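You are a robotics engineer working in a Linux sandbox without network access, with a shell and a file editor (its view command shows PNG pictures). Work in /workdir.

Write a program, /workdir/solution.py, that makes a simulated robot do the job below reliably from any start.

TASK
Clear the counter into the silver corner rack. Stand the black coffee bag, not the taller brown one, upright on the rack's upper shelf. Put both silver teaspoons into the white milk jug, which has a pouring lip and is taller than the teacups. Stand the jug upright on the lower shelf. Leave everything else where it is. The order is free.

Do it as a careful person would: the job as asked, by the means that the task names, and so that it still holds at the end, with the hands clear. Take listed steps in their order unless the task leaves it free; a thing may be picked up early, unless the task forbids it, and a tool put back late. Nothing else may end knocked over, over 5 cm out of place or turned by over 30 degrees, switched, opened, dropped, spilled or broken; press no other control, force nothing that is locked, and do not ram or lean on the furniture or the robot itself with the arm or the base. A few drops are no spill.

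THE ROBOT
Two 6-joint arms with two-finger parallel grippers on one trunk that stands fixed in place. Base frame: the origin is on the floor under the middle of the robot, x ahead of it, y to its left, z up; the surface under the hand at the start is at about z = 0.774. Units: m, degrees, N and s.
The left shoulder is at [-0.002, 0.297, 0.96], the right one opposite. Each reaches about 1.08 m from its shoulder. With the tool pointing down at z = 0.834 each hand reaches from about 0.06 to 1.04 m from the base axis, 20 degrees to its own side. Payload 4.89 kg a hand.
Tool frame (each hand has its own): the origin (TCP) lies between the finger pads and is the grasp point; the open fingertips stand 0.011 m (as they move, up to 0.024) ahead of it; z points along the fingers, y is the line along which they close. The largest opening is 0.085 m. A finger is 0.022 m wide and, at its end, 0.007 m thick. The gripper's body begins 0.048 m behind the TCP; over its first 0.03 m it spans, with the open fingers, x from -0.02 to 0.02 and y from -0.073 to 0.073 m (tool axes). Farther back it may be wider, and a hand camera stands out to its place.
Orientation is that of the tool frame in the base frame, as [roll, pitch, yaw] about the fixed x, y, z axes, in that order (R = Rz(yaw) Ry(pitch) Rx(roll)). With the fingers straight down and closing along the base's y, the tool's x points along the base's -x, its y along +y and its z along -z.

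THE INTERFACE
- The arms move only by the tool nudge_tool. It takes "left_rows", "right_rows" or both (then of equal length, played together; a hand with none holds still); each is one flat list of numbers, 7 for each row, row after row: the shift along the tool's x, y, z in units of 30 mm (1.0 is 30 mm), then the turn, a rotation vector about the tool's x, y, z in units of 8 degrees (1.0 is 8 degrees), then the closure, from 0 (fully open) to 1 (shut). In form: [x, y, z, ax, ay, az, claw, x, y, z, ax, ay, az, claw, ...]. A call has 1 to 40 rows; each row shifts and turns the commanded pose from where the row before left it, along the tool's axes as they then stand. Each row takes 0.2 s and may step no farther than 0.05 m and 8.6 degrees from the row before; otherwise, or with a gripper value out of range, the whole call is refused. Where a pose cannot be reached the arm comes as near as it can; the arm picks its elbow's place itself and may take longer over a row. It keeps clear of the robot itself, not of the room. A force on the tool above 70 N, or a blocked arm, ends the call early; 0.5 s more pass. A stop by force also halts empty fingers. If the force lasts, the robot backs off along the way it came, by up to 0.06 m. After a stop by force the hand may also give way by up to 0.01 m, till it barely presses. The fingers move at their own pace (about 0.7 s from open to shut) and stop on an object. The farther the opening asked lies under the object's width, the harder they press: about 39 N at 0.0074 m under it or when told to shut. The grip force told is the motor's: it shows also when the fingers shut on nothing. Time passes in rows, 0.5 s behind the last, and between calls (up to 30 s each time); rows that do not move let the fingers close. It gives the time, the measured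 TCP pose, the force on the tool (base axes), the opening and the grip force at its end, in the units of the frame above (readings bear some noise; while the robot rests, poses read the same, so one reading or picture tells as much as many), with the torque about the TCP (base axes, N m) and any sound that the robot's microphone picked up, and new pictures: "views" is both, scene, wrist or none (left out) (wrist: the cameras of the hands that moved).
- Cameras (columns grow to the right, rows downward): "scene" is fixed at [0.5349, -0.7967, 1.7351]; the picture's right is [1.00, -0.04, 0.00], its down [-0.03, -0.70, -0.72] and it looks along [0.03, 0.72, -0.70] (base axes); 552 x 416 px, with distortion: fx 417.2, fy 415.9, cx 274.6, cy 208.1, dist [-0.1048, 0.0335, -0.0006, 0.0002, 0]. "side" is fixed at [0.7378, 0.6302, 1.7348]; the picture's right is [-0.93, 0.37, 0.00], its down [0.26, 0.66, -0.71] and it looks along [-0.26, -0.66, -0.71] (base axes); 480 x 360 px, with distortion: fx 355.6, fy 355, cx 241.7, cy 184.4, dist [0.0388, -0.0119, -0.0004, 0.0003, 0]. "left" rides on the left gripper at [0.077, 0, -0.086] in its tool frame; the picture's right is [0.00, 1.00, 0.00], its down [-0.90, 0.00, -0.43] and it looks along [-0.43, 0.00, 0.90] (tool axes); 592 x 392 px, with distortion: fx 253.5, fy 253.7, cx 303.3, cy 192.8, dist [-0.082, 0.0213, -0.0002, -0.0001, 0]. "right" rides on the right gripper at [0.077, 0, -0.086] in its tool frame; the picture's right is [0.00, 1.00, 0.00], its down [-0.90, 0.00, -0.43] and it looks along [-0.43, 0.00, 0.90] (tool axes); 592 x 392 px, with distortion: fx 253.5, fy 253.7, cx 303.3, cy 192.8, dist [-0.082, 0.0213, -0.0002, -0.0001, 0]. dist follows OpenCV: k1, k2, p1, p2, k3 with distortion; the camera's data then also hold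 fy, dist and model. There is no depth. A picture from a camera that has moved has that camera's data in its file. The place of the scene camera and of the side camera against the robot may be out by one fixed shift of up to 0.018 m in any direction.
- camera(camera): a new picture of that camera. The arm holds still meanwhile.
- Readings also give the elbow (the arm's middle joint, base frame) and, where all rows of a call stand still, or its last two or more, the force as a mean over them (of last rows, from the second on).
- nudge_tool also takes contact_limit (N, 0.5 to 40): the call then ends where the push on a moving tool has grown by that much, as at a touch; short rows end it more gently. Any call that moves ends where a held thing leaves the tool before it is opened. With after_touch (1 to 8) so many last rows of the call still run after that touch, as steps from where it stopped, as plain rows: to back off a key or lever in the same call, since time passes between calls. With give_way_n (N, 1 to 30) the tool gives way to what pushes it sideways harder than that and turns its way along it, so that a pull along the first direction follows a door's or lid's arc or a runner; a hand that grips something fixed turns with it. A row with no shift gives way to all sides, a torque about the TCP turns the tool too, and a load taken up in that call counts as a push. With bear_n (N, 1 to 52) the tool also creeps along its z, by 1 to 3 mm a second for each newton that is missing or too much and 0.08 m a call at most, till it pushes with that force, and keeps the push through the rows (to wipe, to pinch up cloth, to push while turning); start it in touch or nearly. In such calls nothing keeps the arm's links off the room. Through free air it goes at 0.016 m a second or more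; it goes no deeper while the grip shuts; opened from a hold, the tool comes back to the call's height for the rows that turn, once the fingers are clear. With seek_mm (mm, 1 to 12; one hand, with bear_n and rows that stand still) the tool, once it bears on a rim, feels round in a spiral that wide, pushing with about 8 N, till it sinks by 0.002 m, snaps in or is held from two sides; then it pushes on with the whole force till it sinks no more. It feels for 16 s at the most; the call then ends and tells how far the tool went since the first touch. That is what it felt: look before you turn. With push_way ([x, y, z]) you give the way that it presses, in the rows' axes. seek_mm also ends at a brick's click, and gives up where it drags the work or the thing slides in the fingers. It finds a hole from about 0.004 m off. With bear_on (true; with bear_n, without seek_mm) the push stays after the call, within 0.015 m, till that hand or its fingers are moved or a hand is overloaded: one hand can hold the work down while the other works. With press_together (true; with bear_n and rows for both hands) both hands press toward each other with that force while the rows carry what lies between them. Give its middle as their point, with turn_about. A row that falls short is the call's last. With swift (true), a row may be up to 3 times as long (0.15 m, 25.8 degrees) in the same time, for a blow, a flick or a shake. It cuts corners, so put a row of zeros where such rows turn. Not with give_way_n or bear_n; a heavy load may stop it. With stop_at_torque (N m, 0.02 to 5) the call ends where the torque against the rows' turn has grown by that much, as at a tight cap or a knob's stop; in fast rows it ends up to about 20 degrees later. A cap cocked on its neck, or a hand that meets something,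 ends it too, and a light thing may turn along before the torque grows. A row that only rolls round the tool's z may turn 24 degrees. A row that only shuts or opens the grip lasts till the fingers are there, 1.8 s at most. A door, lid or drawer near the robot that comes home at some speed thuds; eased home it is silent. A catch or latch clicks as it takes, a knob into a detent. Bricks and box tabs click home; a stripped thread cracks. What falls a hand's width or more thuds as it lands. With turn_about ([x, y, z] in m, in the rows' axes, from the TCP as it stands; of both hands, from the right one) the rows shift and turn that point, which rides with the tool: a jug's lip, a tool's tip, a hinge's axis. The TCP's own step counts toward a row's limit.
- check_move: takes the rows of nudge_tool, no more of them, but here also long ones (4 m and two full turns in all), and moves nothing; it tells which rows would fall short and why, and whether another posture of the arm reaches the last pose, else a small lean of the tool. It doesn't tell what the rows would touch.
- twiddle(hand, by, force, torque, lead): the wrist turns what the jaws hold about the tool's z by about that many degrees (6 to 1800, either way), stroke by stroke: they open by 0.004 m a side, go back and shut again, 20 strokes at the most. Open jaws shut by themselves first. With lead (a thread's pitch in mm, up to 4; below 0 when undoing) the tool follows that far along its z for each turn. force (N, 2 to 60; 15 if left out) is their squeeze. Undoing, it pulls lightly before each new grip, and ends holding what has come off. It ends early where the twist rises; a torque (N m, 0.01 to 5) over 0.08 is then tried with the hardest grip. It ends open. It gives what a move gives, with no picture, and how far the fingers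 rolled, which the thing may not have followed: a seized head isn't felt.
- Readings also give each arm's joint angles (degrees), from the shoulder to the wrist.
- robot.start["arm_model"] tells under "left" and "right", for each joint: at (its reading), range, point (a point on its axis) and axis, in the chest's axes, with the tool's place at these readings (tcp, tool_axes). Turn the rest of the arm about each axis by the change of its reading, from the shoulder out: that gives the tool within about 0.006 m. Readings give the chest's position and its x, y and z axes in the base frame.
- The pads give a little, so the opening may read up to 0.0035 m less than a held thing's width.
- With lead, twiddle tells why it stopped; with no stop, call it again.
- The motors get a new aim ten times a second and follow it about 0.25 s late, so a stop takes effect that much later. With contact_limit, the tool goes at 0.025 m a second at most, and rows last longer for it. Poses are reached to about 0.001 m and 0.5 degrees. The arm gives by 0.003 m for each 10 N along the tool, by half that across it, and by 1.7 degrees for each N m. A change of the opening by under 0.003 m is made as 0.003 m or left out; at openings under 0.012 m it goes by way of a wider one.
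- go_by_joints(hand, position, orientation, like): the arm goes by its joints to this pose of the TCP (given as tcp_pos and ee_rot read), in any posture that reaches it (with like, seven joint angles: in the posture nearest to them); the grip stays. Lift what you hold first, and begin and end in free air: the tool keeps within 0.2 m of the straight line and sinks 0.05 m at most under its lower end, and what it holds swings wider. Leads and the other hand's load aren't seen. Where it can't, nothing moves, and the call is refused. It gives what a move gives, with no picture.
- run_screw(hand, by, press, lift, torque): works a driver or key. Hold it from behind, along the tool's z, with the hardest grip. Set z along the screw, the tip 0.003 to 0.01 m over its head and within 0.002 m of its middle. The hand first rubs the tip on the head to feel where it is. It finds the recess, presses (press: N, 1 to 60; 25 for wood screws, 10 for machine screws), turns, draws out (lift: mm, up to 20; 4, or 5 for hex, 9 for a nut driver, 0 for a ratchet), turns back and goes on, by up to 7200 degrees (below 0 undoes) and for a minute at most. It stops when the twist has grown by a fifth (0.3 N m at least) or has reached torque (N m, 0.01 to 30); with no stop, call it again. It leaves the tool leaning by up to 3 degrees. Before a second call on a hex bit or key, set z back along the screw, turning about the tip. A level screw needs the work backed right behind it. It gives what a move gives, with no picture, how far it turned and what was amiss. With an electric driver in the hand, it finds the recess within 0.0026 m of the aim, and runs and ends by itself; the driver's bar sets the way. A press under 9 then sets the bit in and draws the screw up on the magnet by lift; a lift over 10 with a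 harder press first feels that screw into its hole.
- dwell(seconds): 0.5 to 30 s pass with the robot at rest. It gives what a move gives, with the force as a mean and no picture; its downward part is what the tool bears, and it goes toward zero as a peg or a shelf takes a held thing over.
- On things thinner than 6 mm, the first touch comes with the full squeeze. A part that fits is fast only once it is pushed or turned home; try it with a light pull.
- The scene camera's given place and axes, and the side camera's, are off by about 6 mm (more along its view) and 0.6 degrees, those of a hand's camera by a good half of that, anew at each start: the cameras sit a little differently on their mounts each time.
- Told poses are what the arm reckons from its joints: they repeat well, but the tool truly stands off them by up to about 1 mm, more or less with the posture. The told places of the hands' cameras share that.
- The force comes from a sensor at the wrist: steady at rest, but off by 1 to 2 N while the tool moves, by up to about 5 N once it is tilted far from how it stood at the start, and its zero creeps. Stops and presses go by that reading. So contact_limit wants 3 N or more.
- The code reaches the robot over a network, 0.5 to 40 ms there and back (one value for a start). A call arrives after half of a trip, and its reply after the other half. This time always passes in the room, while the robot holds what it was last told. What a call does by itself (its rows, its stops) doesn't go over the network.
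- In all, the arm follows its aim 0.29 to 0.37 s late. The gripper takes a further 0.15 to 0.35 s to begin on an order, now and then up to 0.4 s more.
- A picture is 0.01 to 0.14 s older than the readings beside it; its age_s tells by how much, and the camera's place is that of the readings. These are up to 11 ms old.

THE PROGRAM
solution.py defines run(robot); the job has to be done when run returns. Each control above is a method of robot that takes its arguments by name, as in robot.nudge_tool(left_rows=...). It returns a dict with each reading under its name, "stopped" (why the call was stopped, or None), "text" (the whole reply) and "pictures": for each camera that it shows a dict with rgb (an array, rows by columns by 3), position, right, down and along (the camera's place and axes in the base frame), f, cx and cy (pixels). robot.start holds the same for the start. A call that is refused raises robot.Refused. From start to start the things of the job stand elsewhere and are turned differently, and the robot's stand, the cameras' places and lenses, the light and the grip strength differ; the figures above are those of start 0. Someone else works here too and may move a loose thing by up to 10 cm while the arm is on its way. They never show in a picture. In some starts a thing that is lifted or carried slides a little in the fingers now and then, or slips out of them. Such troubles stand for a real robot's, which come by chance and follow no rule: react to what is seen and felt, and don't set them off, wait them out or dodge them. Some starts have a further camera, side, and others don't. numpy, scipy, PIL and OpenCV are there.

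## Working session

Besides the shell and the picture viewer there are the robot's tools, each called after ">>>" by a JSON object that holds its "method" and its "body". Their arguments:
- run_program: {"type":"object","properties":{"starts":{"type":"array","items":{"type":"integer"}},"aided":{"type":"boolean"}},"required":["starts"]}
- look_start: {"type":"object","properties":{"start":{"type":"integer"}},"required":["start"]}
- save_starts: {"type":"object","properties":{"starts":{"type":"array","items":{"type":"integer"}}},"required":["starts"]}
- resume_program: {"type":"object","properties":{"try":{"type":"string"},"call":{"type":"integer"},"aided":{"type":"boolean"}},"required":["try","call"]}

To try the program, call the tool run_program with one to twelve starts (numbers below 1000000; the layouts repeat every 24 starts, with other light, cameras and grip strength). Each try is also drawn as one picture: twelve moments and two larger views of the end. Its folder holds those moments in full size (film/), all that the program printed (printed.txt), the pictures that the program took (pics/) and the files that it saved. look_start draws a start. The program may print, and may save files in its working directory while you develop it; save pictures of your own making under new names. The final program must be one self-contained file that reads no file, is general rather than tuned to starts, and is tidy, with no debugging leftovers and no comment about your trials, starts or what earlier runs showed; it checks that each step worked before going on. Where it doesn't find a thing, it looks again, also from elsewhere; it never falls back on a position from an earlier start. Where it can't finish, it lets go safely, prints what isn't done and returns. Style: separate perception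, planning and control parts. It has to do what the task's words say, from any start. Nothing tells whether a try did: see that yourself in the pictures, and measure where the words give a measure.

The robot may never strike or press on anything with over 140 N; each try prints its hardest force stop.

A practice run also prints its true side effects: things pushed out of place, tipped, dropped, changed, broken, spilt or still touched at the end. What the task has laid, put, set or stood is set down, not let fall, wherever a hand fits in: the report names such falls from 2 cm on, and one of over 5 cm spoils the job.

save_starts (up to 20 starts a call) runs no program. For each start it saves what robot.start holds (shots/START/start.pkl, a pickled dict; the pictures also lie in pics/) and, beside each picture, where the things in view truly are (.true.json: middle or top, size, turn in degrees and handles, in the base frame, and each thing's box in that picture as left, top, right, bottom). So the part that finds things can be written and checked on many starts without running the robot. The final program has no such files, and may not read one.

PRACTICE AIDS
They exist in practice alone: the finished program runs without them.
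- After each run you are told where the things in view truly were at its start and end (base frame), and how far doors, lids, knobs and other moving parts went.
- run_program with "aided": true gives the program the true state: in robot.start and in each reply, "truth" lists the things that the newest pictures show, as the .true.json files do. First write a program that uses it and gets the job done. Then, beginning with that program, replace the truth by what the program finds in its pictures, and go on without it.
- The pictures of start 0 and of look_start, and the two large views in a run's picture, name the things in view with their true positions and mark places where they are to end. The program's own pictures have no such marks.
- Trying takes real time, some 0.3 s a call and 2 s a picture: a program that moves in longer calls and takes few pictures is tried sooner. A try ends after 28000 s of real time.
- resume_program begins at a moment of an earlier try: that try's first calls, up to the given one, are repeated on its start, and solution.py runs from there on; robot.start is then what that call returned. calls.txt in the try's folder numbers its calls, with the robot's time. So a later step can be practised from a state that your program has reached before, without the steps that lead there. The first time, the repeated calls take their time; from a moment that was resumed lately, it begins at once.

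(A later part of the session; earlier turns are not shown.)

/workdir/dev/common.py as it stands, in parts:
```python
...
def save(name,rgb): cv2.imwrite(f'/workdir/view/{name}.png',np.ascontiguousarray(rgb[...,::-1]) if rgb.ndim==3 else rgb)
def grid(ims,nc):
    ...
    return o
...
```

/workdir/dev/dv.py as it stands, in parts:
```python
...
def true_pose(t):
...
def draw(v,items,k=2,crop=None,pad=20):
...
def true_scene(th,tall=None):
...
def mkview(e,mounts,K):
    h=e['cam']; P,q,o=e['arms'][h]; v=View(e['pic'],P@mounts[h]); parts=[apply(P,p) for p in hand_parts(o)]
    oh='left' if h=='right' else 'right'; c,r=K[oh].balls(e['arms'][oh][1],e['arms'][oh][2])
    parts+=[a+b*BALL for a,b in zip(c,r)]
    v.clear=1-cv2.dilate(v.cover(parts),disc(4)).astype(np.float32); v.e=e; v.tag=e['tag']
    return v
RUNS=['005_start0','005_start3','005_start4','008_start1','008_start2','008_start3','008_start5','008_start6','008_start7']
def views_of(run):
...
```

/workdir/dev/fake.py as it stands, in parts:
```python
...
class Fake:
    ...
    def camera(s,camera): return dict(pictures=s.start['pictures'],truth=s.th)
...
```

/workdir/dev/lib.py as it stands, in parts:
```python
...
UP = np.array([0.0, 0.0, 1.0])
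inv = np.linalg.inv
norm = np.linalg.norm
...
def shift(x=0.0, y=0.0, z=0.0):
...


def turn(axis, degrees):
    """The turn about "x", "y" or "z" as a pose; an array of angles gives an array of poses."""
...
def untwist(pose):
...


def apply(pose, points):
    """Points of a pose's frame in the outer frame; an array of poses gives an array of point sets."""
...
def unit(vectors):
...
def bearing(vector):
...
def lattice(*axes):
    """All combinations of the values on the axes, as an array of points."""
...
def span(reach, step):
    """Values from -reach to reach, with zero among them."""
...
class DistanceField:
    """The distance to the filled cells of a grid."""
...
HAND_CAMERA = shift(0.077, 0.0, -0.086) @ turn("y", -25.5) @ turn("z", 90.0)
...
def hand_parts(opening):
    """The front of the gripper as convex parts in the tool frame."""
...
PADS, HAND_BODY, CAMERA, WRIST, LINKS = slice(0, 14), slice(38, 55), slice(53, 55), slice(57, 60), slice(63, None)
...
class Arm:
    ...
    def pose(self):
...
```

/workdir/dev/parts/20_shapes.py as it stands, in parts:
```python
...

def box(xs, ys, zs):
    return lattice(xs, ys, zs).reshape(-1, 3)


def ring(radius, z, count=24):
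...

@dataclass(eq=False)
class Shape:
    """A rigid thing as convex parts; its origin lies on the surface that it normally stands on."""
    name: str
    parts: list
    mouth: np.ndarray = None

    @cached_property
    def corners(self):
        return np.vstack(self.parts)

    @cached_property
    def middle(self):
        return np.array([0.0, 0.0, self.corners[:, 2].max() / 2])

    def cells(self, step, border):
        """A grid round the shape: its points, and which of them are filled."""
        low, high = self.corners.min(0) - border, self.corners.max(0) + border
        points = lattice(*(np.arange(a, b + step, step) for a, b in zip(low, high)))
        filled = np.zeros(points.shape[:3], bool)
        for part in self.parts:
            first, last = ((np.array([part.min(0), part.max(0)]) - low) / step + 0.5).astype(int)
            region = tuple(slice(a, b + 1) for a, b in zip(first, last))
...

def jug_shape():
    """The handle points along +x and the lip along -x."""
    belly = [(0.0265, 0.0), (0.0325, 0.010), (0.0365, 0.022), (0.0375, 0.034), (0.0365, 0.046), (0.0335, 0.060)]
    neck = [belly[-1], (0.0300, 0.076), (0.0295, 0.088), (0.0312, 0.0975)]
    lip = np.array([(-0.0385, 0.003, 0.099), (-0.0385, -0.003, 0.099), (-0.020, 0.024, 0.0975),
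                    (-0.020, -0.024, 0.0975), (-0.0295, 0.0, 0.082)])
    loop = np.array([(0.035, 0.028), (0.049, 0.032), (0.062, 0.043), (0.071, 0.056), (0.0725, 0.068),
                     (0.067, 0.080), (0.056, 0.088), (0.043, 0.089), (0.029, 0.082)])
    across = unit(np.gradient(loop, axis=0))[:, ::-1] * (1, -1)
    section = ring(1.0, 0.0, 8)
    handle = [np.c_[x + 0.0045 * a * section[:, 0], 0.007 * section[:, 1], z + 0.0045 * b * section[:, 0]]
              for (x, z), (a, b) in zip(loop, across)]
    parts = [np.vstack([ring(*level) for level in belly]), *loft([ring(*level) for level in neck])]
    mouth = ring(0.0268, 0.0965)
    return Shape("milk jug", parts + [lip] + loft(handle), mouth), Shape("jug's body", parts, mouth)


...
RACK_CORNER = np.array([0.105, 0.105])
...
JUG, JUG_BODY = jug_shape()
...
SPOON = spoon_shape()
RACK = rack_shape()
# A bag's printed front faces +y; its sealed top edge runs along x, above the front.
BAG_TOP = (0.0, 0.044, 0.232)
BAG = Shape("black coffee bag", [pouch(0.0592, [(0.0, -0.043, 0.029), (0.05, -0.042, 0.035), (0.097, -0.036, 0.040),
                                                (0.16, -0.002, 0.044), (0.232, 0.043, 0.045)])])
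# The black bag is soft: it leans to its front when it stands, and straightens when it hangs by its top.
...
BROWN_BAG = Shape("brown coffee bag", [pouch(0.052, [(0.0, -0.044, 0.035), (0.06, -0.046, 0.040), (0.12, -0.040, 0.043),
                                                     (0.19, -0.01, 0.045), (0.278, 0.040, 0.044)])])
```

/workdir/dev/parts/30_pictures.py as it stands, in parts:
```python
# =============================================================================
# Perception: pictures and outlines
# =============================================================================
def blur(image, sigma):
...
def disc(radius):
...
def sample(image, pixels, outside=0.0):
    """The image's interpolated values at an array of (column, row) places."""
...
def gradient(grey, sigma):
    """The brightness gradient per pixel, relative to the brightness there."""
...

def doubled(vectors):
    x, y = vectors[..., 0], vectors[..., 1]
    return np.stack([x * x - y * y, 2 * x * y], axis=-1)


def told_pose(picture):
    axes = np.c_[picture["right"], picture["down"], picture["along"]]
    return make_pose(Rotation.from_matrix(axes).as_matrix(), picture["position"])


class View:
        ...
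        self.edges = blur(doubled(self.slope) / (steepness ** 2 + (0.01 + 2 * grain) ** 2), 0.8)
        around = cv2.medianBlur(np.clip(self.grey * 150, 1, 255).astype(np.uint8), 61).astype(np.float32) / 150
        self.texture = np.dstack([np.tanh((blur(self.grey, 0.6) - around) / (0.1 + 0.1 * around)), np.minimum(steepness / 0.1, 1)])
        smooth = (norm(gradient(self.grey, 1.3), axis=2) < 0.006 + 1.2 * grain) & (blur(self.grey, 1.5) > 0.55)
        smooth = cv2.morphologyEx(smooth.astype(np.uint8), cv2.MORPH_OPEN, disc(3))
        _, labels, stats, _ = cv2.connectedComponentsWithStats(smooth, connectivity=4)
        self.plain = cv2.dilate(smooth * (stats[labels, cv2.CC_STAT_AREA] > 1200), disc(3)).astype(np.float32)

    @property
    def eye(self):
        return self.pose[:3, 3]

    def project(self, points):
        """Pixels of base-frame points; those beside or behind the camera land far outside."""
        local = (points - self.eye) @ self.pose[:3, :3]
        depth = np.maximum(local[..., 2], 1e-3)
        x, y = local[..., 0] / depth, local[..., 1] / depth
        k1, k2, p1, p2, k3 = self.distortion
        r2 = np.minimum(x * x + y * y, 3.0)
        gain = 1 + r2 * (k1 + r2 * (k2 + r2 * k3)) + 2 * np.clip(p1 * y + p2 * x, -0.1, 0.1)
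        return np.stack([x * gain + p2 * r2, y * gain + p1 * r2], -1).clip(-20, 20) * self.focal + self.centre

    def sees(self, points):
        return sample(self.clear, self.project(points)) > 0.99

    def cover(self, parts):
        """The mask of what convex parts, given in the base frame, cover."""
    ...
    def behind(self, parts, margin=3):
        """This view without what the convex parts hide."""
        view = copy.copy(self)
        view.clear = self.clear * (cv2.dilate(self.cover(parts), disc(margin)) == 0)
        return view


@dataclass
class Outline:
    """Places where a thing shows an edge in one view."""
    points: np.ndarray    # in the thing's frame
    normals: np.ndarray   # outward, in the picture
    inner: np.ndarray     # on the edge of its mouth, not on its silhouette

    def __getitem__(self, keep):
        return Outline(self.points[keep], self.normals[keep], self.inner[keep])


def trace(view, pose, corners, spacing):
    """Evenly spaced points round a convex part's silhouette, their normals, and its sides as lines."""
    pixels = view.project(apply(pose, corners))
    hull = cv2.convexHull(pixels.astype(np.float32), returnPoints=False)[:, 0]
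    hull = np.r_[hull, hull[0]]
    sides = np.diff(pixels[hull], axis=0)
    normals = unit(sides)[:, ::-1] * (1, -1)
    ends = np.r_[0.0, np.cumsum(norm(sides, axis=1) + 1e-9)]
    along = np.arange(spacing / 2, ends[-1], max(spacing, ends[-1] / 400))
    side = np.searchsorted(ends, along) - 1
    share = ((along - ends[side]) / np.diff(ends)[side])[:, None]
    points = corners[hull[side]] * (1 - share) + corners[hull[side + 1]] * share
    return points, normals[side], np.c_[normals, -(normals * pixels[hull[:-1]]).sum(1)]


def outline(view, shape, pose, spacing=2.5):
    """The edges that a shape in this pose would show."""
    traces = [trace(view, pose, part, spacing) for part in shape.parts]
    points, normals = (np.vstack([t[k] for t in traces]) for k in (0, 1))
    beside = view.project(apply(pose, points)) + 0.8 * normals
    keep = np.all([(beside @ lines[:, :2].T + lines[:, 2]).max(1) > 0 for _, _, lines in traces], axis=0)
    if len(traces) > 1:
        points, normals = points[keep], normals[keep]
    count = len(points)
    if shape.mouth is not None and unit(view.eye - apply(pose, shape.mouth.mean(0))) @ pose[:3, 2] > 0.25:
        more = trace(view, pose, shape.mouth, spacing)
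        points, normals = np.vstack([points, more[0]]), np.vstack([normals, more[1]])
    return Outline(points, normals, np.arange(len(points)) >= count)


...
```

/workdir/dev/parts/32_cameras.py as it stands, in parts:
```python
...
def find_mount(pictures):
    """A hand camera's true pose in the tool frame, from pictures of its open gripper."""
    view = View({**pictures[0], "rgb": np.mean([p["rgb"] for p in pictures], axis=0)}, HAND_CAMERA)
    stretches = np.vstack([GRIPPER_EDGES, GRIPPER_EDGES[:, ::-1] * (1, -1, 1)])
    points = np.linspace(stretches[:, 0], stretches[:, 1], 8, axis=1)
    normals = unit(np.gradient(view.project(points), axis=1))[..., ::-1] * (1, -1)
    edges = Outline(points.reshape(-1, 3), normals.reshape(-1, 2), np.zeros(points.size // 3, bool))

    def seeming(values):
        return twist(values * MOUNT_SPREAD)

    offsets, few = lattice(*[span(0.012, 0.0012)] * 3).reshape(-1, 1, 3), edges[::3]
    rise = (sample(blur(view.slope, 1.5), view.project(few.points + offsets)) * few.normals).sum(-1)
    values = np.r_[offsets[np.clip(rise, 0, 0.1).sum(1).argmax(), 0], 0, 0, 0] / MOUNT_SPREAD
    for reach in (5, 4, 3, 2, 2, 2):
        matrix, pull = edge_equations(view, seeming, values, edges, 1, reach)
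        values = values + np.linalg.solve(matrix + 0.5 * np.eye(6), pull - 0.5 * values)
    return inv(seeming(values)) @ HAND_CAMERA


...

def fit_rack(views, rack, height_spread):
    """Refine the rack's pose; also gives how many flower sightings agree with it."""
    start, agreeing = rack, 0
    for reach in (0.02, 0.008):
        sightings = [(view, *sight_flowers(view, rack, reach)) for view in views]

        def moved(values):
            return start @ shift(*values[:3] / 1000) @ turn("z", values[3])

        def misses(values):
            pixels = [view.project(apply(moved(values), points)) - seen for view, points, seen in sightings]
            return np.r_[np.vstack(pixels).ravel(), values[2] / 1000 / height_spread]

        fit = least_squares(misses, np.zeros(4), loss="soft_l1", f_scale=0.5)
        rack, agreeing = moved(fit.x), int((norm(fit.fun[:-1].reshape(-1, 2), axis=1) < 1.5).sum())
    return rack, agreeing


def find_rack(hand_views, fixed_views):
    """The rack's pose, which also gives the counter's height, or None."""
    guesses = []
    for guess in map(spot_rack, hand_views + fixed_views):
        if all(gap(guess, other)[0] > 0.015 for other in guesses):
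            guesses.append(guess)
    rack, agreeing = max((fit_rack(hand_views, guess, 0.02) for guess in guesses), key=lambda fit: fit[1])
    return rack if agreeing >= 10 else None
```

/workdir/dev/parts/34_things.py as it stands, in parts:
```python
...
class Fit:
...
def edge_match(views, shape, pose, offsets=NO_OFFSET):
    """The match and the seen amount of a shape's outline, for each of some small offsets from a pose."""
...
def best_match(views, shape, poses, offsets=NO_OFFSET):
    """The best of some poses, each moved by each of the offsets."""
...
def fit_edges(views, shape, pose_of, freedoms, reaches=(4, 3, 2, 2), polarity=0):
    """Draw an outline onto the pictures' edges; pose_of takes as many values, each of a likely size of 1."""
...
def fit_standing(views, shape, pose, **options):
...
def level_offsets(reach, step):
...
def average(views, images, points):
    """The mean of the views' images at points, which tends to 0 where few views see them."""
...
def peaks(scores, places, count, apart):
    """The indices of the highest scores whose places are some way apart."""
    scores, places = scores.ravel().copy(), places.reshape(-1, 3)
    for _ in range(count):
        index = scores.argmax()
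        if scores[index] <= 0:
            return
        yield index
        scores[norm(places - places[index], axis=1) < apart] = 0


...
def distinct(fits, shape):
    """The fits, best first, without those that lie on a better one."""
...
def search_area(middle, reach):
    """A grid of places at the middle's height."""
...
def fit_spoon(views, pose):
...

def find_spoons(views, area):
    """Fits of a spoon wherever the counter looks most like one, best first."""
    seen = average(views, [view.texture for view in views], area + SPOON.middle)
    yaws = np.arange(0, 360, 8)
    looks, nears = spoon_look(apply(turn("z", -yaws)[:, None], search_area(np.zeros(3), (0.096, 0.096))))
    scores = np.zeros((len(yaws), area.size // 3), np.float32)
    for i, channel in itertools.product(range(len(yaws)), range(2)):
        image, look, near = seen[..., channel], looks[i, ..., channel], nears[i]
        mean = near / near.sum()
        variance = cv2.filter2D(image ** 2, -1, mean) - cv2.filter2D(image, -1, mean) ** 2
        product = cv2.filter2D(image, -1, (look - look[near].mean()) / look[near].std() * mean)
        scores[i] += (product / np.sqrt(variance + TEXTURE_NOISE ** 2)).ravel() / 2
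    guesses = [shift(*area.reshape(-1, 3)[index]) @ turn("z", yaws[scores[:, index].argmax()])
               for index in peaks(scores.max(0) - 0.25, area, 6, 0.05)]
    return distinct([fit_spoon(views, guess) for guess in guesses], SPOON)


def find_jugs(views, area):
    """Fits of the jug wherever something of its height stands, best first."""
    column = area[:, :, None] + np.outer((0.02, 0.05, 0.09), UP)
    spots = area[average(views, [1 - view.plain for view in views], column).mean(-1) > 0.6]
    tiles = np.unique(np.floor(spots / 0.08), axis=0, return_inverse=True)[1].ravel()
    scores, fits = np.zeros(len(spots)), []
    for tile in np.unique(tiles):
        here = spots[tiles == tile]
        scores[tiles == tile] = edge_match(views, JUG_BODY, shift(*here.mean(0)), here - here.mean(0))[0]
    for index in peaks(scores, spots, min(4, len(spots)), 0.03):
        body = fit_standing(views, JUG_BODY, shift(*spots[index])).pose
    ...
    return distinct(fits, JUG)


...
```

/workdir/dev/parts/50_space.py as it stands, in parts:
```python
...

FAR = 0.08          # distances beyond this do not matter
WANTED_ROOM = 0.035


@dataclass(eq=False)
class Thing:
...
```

```bash
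cd /workdir/dev; export OMP_NUM_THREADS=1; python3 - <<'E'
p='parts/30_pictures.py'; s=open(p).read()
a=s.index('def told_pose'); b=s.index('    @property\n    def eye')
s=s[:a]+'''@dataclass
class Lens:
    focal: np.ndarray
    centre: np.ndarray
    distortion: np.ndarray

    @classmethod
    def of(cls, picture):
        return cls(np.array([picture["f"], picture.get("fy", picture["f"])]), np.array([picture["cx"], picture["cy"]]) - 0.5,
                   np.asarray(picture.get("dist", np.zeros(5)), float))

    def project(self, points):
        """Pixels of points in the camera's frame; those beside or behind it land far outside."""
        depth = np.maximum(points[..., 2], 1e-3)
        x, y = points[..., 0] / depth, points[..., 1] / depth
        k1, k2, p1, p2, k3 = self.distortion
        r2 = np.minimum(x * x + y * y, 3.0)
        gain = 1 + r2 * (k1 + r2 * (k2 + r2 * k3)) + 2 * np.clip(p1 * y + p2 * x, -0.1, 0.1)
        return np.stack([x * gain + p2 * r2, y * gain + p1 * r2], -1).clip(-20, 20) * self.focal + self.centre


class View:
    """A picture with its camera's pose, and these maps of it:

    clear: 1 where nothing known hides what is looked for;
    colour, grey: relative to the counter and the walls;
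    slope: the brightness gradient;
    edges: its direction as a doubled angle, of length 0 where it is smooth and 1 on a clear edge;
    texture: how much lighter it is than its surroundings (-1 to 1), and how busy (0 to 1);
    plain: 1 on wide, smooth and light surfaces.
    """

    def __init__(self, rgb, lens, pose):
        self.lens, self.pose = lens, pose
        rgb = np.asarray(rgb, np.float32)
        self.clear = np.ones(rgb.shape[:2], np.float32)
        grey = rgb.mean(2)
        low, high = np.percentile(grey[::4, ::4], (50, 85))
        self.colour = rgb / np.maximum(rgb[(grey >= low) & (grey <= high)].mean(0), 1e-3)
        self.grey = self.colour.mean(2)
        self.slope = gradient(self.grey, 0.8)
        steepness = norm(self.slope, axis=2, keepdims=True)
        grain = np.median(steepness[self.grey > 0.7])
        self.edges = blur(doubled(self.slope) / (steepness ** 2 + (0.01 + 2 * grain) ** 2), 0.8)
        around = cv2.medianBlur(np.clip(self.grey * 150, 1, 255).astype(np.uint8), 61).astype(np.float32) / 150
        self.texture = np.dstack([np.tanh((blur(self.grey, 0.6) - around) / (0.1 + 0.1 * around)), np.minimum(steepness / 0.1, 1)])
        smooth = (norm(gradient(self.grey, 1.3), axis=2) < 0.006 + 1.2 * grain) & (blur(self.grey, 1.5) > 0.55)
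        self.plain = cv2.dilate(large_patches(cv2.morphologyEx(np.float32(smooth), cv2.MORPH_OPEN, disc(3)), 1200), disc(3))

'''+s[b:]
a=s.index('    def project(self, points):\n        """Pixels of base'); b=s.index('    def sees')
s=s[:a]+'''    def project(self, points):
        return self.lens.project((points - self.eye) @ self.pose[:3, :3])

'''+s[b:]
s=s.replace('''@dataclass
class Outline:''','''def unhidden(views, things, target):
    """The views without what the things hide of a target."""
    parts = [part for thing in things for part in thing.parts]
    return [view.behind([part for part in parts if norm(part.mean(0) - view.eye) < norm(target - view.eye)]) for view in views]


@dataclass
class Outline:''')
s=s.replace('''        view.clear = self.clear * (cv2.dilate(self.cover(parts), disc(margin)) == 0)
        return view
''','''        view.clear = self.clear * (cv2.dilate(self.cover(parts), disc(margin)) == 0)
        return view

    def no_finer_than(self, size, target):
        """This view, shrunk until a pixel covers at least that size at the target."""
        if norm(target - self.eye) / self.lens.focal[0] >= size or len(self.grey) < 150:
            return self
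        view = View(cv2.pyrDown(self.colour), Lens(self.lens.focal / 2, self.lens.centre / 2, self.lens.distortion), self.pose)
        view.clear = cv2.erode(self.clear, disc(2))[::2, ::2].copy()
        return view.no_finer_than(size, target)
''')
s=s.replace('''def doubled(vectors):''','''def large_patches(mask, size):
    """The mask without its connected patches under that size."""
    labels, _ = ndimage.label(mask, np.ones((3,) * mask.ndim))
    return mask * (np.bincount(labels.ravel())[labels] >= size)


def doubled(vectors):''')
# outline's inner flag is not needed
s=s.replace("    inner: np.ndarray     # on the edge of its mouth, not on its silhouette\n","").replace("self.normals[keep], self.inner[keep])","self.normals[keep])").replace("    count = len(points)\n","").replace("Outline(points, normals, np.arange(len(points)) >= count)","Outline(points, normals)")
open(p,'w').write(s)

p='parts/32_cameras.py'; s=open(p).read()
s=s.replace('''View({**pictures[0], "rgb": np.mean([p["rgb"] for p in pictures], axis=0)}, HAND_CAMERA)''','''View(np.mean([picture["rgb"] for picture in pictures], axis=0), Lens.of(pictures[0]), HAND_CAMERA)''')
s=s.replace(", np.zeros(points.size // 3, bool))",")")
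s=s.replace("def find_rack(hand_views, fixed_views):","def find_rack(views):").replace("hand_views + fixed_views","views").replace("fit_rack(hand_views,","fit_rack(views,")
open(p,'w').write(s)

p='parts/50_space.py'; s=open(p).read()
a=s.index('@dataclass(eq=False)\nclass Thing'); b=s.index('@dataclass\nclass Scene')
s=s[:a]+s[b:]
s=s.replace("FAR = 0.08          # distances beyond this do not matter\n","")
open(p,'w').write(s)

p='parts/20_shapes.py'; s=open(p).read()
s=s.replace('''def jug_shape():''','''@dataclass(eq=False)
class Thing:
    shape: Shape
    pose: np.ndarray

    @property
    def middle(self):
        return apply(self.pose, self.shape.middle)

    @property
    def parts(self):
        return [apply(self.pose, part) for part in self.shape.parts]

    def distance(self, points):
        result = np.full(points.shape[:-1], FAR)
        corners = apply(self.pose, self.shape.corners)
        near = ((points > corners.min(0) - FAR) & (points < corners.max(0) + FAR)).all(-1)
        result[near] = self.shape.distance(apply(inv(self.pose), points[near]))
        return result


def jug_shape():''').replace('''
def box(xs''','''
FAR = 0.08    # distances beyond this do not matter


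def box(xs''')
open(p,'w').write(s)

p='parts/34_things.py'; s=open(p).read()
a=s.index('def find_jugs')
s=s[:a]+'''def find_handle(views, jug):
    """The fit of a spoon that leans in the jug, by its handle over the rim."""
    options = lattice(np.arange(0.0, 360.0, 4.0), (0.019, 0.023, 0.027, 0.031), (8, 13, 18, 23, 28), span(12, 6)).reshape(-1, 4)
    azimuth, radius, lean, skew = options.T
    at_rim = np.tile(shift(z=JUG.mouth[0, 2]), (len(options), 1, 1))
    at_rim[:, 0, 3] = radius
    poses = jug @ turn("z", azimuth) @ at_rim @ turn("x", skew) @ turn("y", 90 + lean) @ shift(0.028, 0.0, -0.007)
    points = apply(poses, lattice(np.linspace(-0.066, -0.022, 12), (-0.003, 0.003), [0.007]).reshape(-1, 3))
    match, seen = np.zeros((2, len(poses)))
    for view in views:
        pixels = view.project(points)
        clear = sample(view.clear, pixels)
        match -= (clear * (sample(view.edges, pixels) * doubled(unit(pixels[:, -2] - pixels[:, 0]))[:, None]).sum(-1)).mean(1)
        seen += clear.mean(1)
    best = np.argmax(match / (seen + 0.3))
    return Fit(poses[best], match[best] / (seen[best] + 0.1), seen[best])


def track_jug(views, pose):
    views = [view.no_finer_than(0.0009, pose[:3, 3]) for view in views]
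    return fit_standing(views, JUG, best_match(views, JUG, [pose], level_offsets(0.006, 0.002)))


def find_jugs(views, area):
    """Fits of the jug wherever something of its height and shape stands, best first."""
    column = area[:, :, None] + np.outer((0.02, 0.05, 0.09), UP)
    spots = area[average(views, [1 - view.plain for view in views], column).mean(-1) > 0.5]
    tiles = np.unique(np.floor(spots / 0.1), axis=0, return_inverse=True)[1].ravel()
    scores, fits = np.zeros(len(spots)), []
    for tile in np.unique(tiles):
        here = spots[tiles == tile]
        scores[tiles == tile] = edge_match(views, JUG_BODY, shift(*here.mean(0)), here - here.mean(0))[0]
    for index in peaks(scores, spots, 4, 0.03):
        body = fit_standing(views, JUG_BODY, shift(*spots[index])).pose
        fits.append(fit_standing(views, JUG, best_match(views, JUG, body @ turn("z", np.arange(0, 360, 7.5)))))
    return distinct([fit for fit in fits if fit.match > 0.36 and fit.seen > 1.2], JUG)


def redness(views, pose):
    """How much the red outweighs the green on a bag's body."""
    body = apply(pose, box(span(0.02, 0.01), span(0.01, 0.01), np.arange(0.03, 0.14, 0.02)))
    red, green, blue = np.median(average(views, [view.colour for view in views], body), axis=0)
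    return 3 * (red - green) / (red + green + blue + 1e-3)


def track_bag(views, pose):
    """The black bag's fit. It may have slumped a little; the pose is the one that puts its top right."""
    views = [view.no_finer_than(0.0013, pose[:3, 3]) for view in views]
    start = best_match(views, BAG, pose @ turn("z", span(5, 5)), level_offsets(0.012, 0.003))

    def slumped(values):
        shear = np.eye(4)
        shear[:3, 2] += values[3:] * (0.01, 0.03, 0.01)
        return start @ shift(*values[:2] * 0.01) @ turn("z", 8 * values[2]) @ shear

    fit = fit_edges(views, BAG, slumped, 6, (5, 4, 3, 2), polarity=1)
    upright = shift(z=pose[2, 3]) @ turn("z", bearing(fit.pose[:3, 0]))
    x, y, _ = apply(fit.pose, BAG_NECK) - apply(upright, BAG_NECK)
    return replace(fit, pose=shift(x, y) @ upright)


def find_bags(views, area, shape=BAG):
    """Fits of the black or of the brown bag wherever something dark and tall stands, best first."""
    area = area[::2, ::2]
    column = area[:, :, None] + np.outer((0.03, 0.07, 0.11, 0.15), UP)
    dark = blur(average(views, [np.clip((0.85 - view.grey) / 0.3, 0, 1) for view in views], column).mean(-1), 3.0)
    fits = []
    for index in peaks(dark - 0.3, area, 4, 0.08):
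        guesses = shift(*area.reshape(-1, 3)[index]) @ turn("z", np.arange(0, 360, 7.5))
        fits.append(fit_standing(views, shape, best_match(views, shape, guesses, level_offsets(0.036, 0.004)), polarity=1))
    fits = [fit for fit in fits if fit.match > 0.3 and fit.seen > 0.9]
    return distinct([fit for fit in fits if (redness(views, fit.pose) > 0.11) == (shape is BROWN_BAG)], shape)

'''
s=s.replace('''    for _ in range(count):
        index = scores.argmax()
        if scores[index] <= 0:
            return
''','''    for _ in range(count):
        if scores.max(initial=0) <= 0:
            return
        index = scores.argmax()
''')
s=s.replace('''def find_spoons(views, area):''','''def track_spoon(views, pose):
    fit = fit_spoon(views, pose)
    return replace(fit, pose=fit_standing(views, SPOON, fit.pose).pose)


def find_spoons(views, area):''').replace('''    return distinct([fit_spoon(views, guess) for guess in guesses], SPOON)''','''    return distinct([fit for fit in (fit_spoon(views, guess) for guess in guesses) if fit.match > 0.53], SPOON)''')
open(p,'w').write(s)
p='parts/20_shapes.py'; s=open(p).read()
s=s.replace("BAG_TOP = (0.0, 0.044, 0.232)\n","BAG_TOP = (0.0, 0.044, 0.232)\nBAG_NECK = (0.0, 0.025, 0.16)\n"); open(p,'w').write(s)
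E
cat > parts/36_room.py <<'E'

# =============================================================================
# Perception: the room
# =============================================================================

@dataclass
class Inventory:
    """The things that have been found."""
    rack: Thing = None
    brown_bag: Thing = None
    bag: Thing = None
    jug: Thing = None
    spoons: list = field(default_factory=list)

    @property
    def things(self):
        return [thing for thing in (self.rack, self.brown_bag, self.bag, self.jug, *self.spoons) if thing]

    @property
    def complete(self):
        return len(self.things) == 6


def whole_counter(height):
    return search_area(np.array([0.7, 0.0, height]), (0.52, 0.85))


def past(views, things, margin=3):
    """The views without all that the things cover."""
    return [view.behind([part for thing in things for part in thing.parts], margin) for view in views]


def take_inventory(views):
    found = Inventory()
    rack = find_rack(views)
    if rack is None:
        return found
    found.rack, area = Thing(RACK, rack), whole_counter(rack[2, 3])

    def best(shape, fits):
        return Thing(shape, fits[0].pose) if fits else None

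    found.bag = best(BAG, find_bags(views, area))
    found.brown_bag = best(BROWN_BAG, find_bags(past(views, found.things), area, BROWN_BAG))
    if found.bag:
        others = [thing for thing in found.things if thing is not found.bag]
        found.bag.pose = track_bag(unhidden(views, others, found.bag.middle), found.bag.pose).pose
    found.jug = best(JUG, find_jugs(past(views, found.things), area))
    found.spoons = [Thing(SPOON, fit.pose) for fit in find_spoons(past(views, found.things), area)[:2]]
    return found


def find_wall(views, rack):
    """The wall behind the rack, by the shadow along its foot: a pose whose x axis points into it."""
    depths = np.arange(RACK_CORNER[0], 0.35, 0.002)
    lines = apply(rack, lattice(depths, span(1.0, 0.01), [0.0])[:, :, 0])
    shade = ndimage.gaussian_filter1d(average(views, [view.texture for view in views], lines)[..., 0].mean(1), 5.0)
    return rack @ shift(depths[shade.argmin() if shade.min() < -0.08 else 0])


def map_clutter(views, found):
    """Distance fields to whatever else stands on the counter, and to its footprint.

    Its height is where the edges of all views come to lie on one another.
    """
    step = 0.005
    cells = lattice(np.arange(0.2, 1.25, step), span(0.85, step), found.rack.pose[2, 3] + np.arange(0.0, 0.13, step))
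    agreement = np.zeros(cells.shape[:3], np.float32)
    for level in range(cells.shape[2]):
        total = count = 0
        for view in views:
            pixels = view.project(cells[:, :, level])
            clear, slope = cv2.erode(sample(view.clear, pixels), disc(1)), gradient(sample(view.grey, pixels), 0.5)
            total, count = total + slope * (clear / np.hypot(norm(slope, axis=2), 0.03))[..., None], count + clear
        agreement[:, :, level] = norm(total, axis=2) / (count + 1.5)
    edges = (agreement > 0.62) & (agreement >= ndimage.maximum_filter(agreement, (1, 1, 11)))
    edges &= agreement > 0.93 * ndimage.maximum_filter(agreement, (5, 5, 21))
    footprint = average(views, [1 - view.plain for view in views], cells[:, :, 1]) > 0.7
    edges = large_patches(edges, 8) & (footprint & among_things(found, cells[:, :, 0], (0.03, 0.5)))[..., None]
    filled = np.logical_or.accumulate(edges[..., ::-1], axis=2)[..., ::-1]
    filled[..., :2] = filled[..., 2:3]
    return DistanceField(filled, cells[0, 0, 0], step), DistanceField(footprint[..., None], cells[0, 0, 0], step)


def among_things(found, points, margins):
    """Which points lie within the stretch of counter that the things stand on, across it and along it."""
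    local = inv(found.rack.pose)
    spots = apply(local, [thing.pose[:3, 3] for thing in found.things if thing is not found.brown_bag])[:, :2]
    points = apply(local, points)[..., :2]
    return ((points > spots.min(0) - margins) & (points < spots.max(0) + margins + RACK_CORNER)).all(-1)


BALL = np.vstack([ring(1.08 * math.cos(angle), 1.08 * math.sin(angle), 8) for angle in np.radians([-65, -22, 22, 65])])


@dataclass
class Shot:
    """A hand camera's picture, with the tool's pose and the robot's parts that may show in it."""
    hand: str
    picture: dict
    tool: np.ndarray
    robot_parts: list


class Eyes:
    """The two hand cameras."""

    def __init__(self, robot, arms):
        self.robot, self.arms = robot, arms
        self.mounts = dict.fromkeys(arms, HAND_CAMERA)

    def shoot(self, arm):
        parts = [apply(arm.pose, part) for part in hand_parts(arm.opening)]
        for other in self.arms.values():
            centres, radii = other.balls
            shown = LINKS if other is arm else slice(None)
            parts += [centre + radius * BALL for centre, radius in zip(centres[shown], radii[shown])]
        return Shot(arm.hand, self.robot.camera(camera=arm.hand)["pictures"][arm.hand], arm.pose, parts)

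    def calibrate(self, shots):
        """Find how the cameras sit, from shots with the grippers open."""
        for hand in {shot.hand for shot in shots}:
            self.mounts[hand] = find_mount([shot.picture for shot in shots if shot.hand == hand])

    def view(self, shot):
        return View(shot.picture["rgb"], Lens.of(shot.picture), shot.tool @ self.mounts[shot.hand]).behind(shot.robot_parts, 4)

    def look(self, arm):
        return self.view(self.shoot(arm))

E
python3 - <<'E'
s=open('dv.py').read()
s=s.replace("v=View(e['pic'],P@mounts[h])","v=View(e['pic']['rgb'],Lens.of(e['pic']),P@mounts[h])")
s+='''
def err(P,Q):
    d=untwist(inv(P)@Q); return f"[{d[0]*1e3:.0f} {d[1]*1e3:.0f} {d[2]*1e3:.0f} {d[5]:.0f}]"
def heightmap(cl,things,k=1.6):
    f=cl.values<=0; H=(f*np.arange(1,f.shape[2]+1)).max(2)
    im=cv2.applyColorMap((H*9).astype(np.uint8),cv2.COLORMAP_JET)[...,::-1].copy(); im[H==0]=0
    for t in things:
        for p in t.parts: cv2.polylines(im,[cv2.convexHull(((p[:,1::-1]-cl.origin[1::-1])/cl.step).round().astype(np.int32))],True,(255,255,255))
    return cv2.resize(im[::-1,::-1],None,fx=k,fy=k,interpolation=cv2.INTER_NEAREST)
'''
open('dv.py','w').write(s)
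E
./build.sh -; cat > t22.py <<'E'
from dv import *
import sys,time
ims=[];hs=[]
for run in (sys.argv[1:] or RUNS[:1]+RUNS[2:]):
    V,th=views_of(run); S=[v for v in V if v.tag in('start','survey')]
    sc,T=true_scene(th); t0=time.time(); F=take_inventory(S); t1=time.time(); S2=past(S,F.things,7)
    w=find_wall(S2,F.rack.pose); cl,fp=map_clutter(S2,F)
    print(run,F.complete,'bag',err(T['bag'].pose,F.bag.pose),'brown',F.brown_bag and err(T['brown'].pose,F.brown_bag.pose),'jug',err(T['jug'].pose,F.jug.pose),'wall',(inv(F.rack.pose)@w)[0,3].round(3),f'{t1-t0:.0f}s {time.time()-t1:.0f}s')
    ims.append(heightmap(cl,F.things)[40:])
    J=[v for v in V if v.tag in('look milk jug','pre milk jug')][:2]
    if len(J)==2 and J[0].tag[0]=='l':
        P=true_pose([t for t in J[0].e['truth'] if t['name']=='milk jug'][0]); f=track_jug(J,P); h=find_handle(J,f.pose); print('   jug',round(f.match,2),err(P,f.pose),'handle',round(h.match,2),h.seen.round(1),'empty',round(find_handle(S[4:9:4],F.jug.pose).match,2))
        hs+=[draw(v,[(SPOON,h.pose,(255,0,0))],2,136,20) for v in J]
save('a',grid([grid(ims[:6],3),grid(hs,12)],1)[:740])
E
python3 t22.py
```

```text
005_start0 True bag [2 -1 1 -0] brown [-1 -3 1 0] jug [-1 0 3 0] wall 0.157 16s 2s
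005_start4 True bag [-3 1 -2 -1] brown [3 -4 -2 -1] jug [-0 -2 -1 1] wall 0.145 17s 2s
008_start1 True bag [-0 2 1 -0] brown [1 -4 0 -0] jug [1 0 2 -2] wall 0.151 16s 2s
   jug 0.46 [1 0 0 -0] handle 0.6 2.0 empty 0.7
008_start2 True bag [1 2 -0 1] brown [-22 -6 -1 84] jug [1 0 1 1] wall 0.145 17s 2s
   jug 0.53 [2 1 0 -0] handle 0.7 2.0 empty 0.53
008_start3 True bag [-1 -1 1 -1] brown [1 -10 0 -1] jug [1 1 2 -1] wall 0.143 17s 2s
   jug 0.48 [2 -0 0 -0] handle 0.65 2.0 empty 0.63
008_start5 True bag [-0 -1 0 1] brown [-1 -6 0 -1] jug [0 -0 2 -0] wall 0.153 17s 2s
   jug 0.48 [1 -1 0 1] handle 0.6 2.0 empty 0.45
008_start6 True bag [1 0 -0 -1] brown [-2 -7 -1 0] jug [-0 0 0 -2] wall 0.157 16s 2s
   jug 0.48 [-1 -0 0 -0] handle 0.57 2.0 empty 0.39
008_start7 True bag [-1 -2 0 -0] brown [0 -4 0 -0] jug [1 -1 1 1] wall 0.149 16s 2s
   jug 0.5 [1 -0 -0 -1] handle 0.48 2.0 empty 0.67
```

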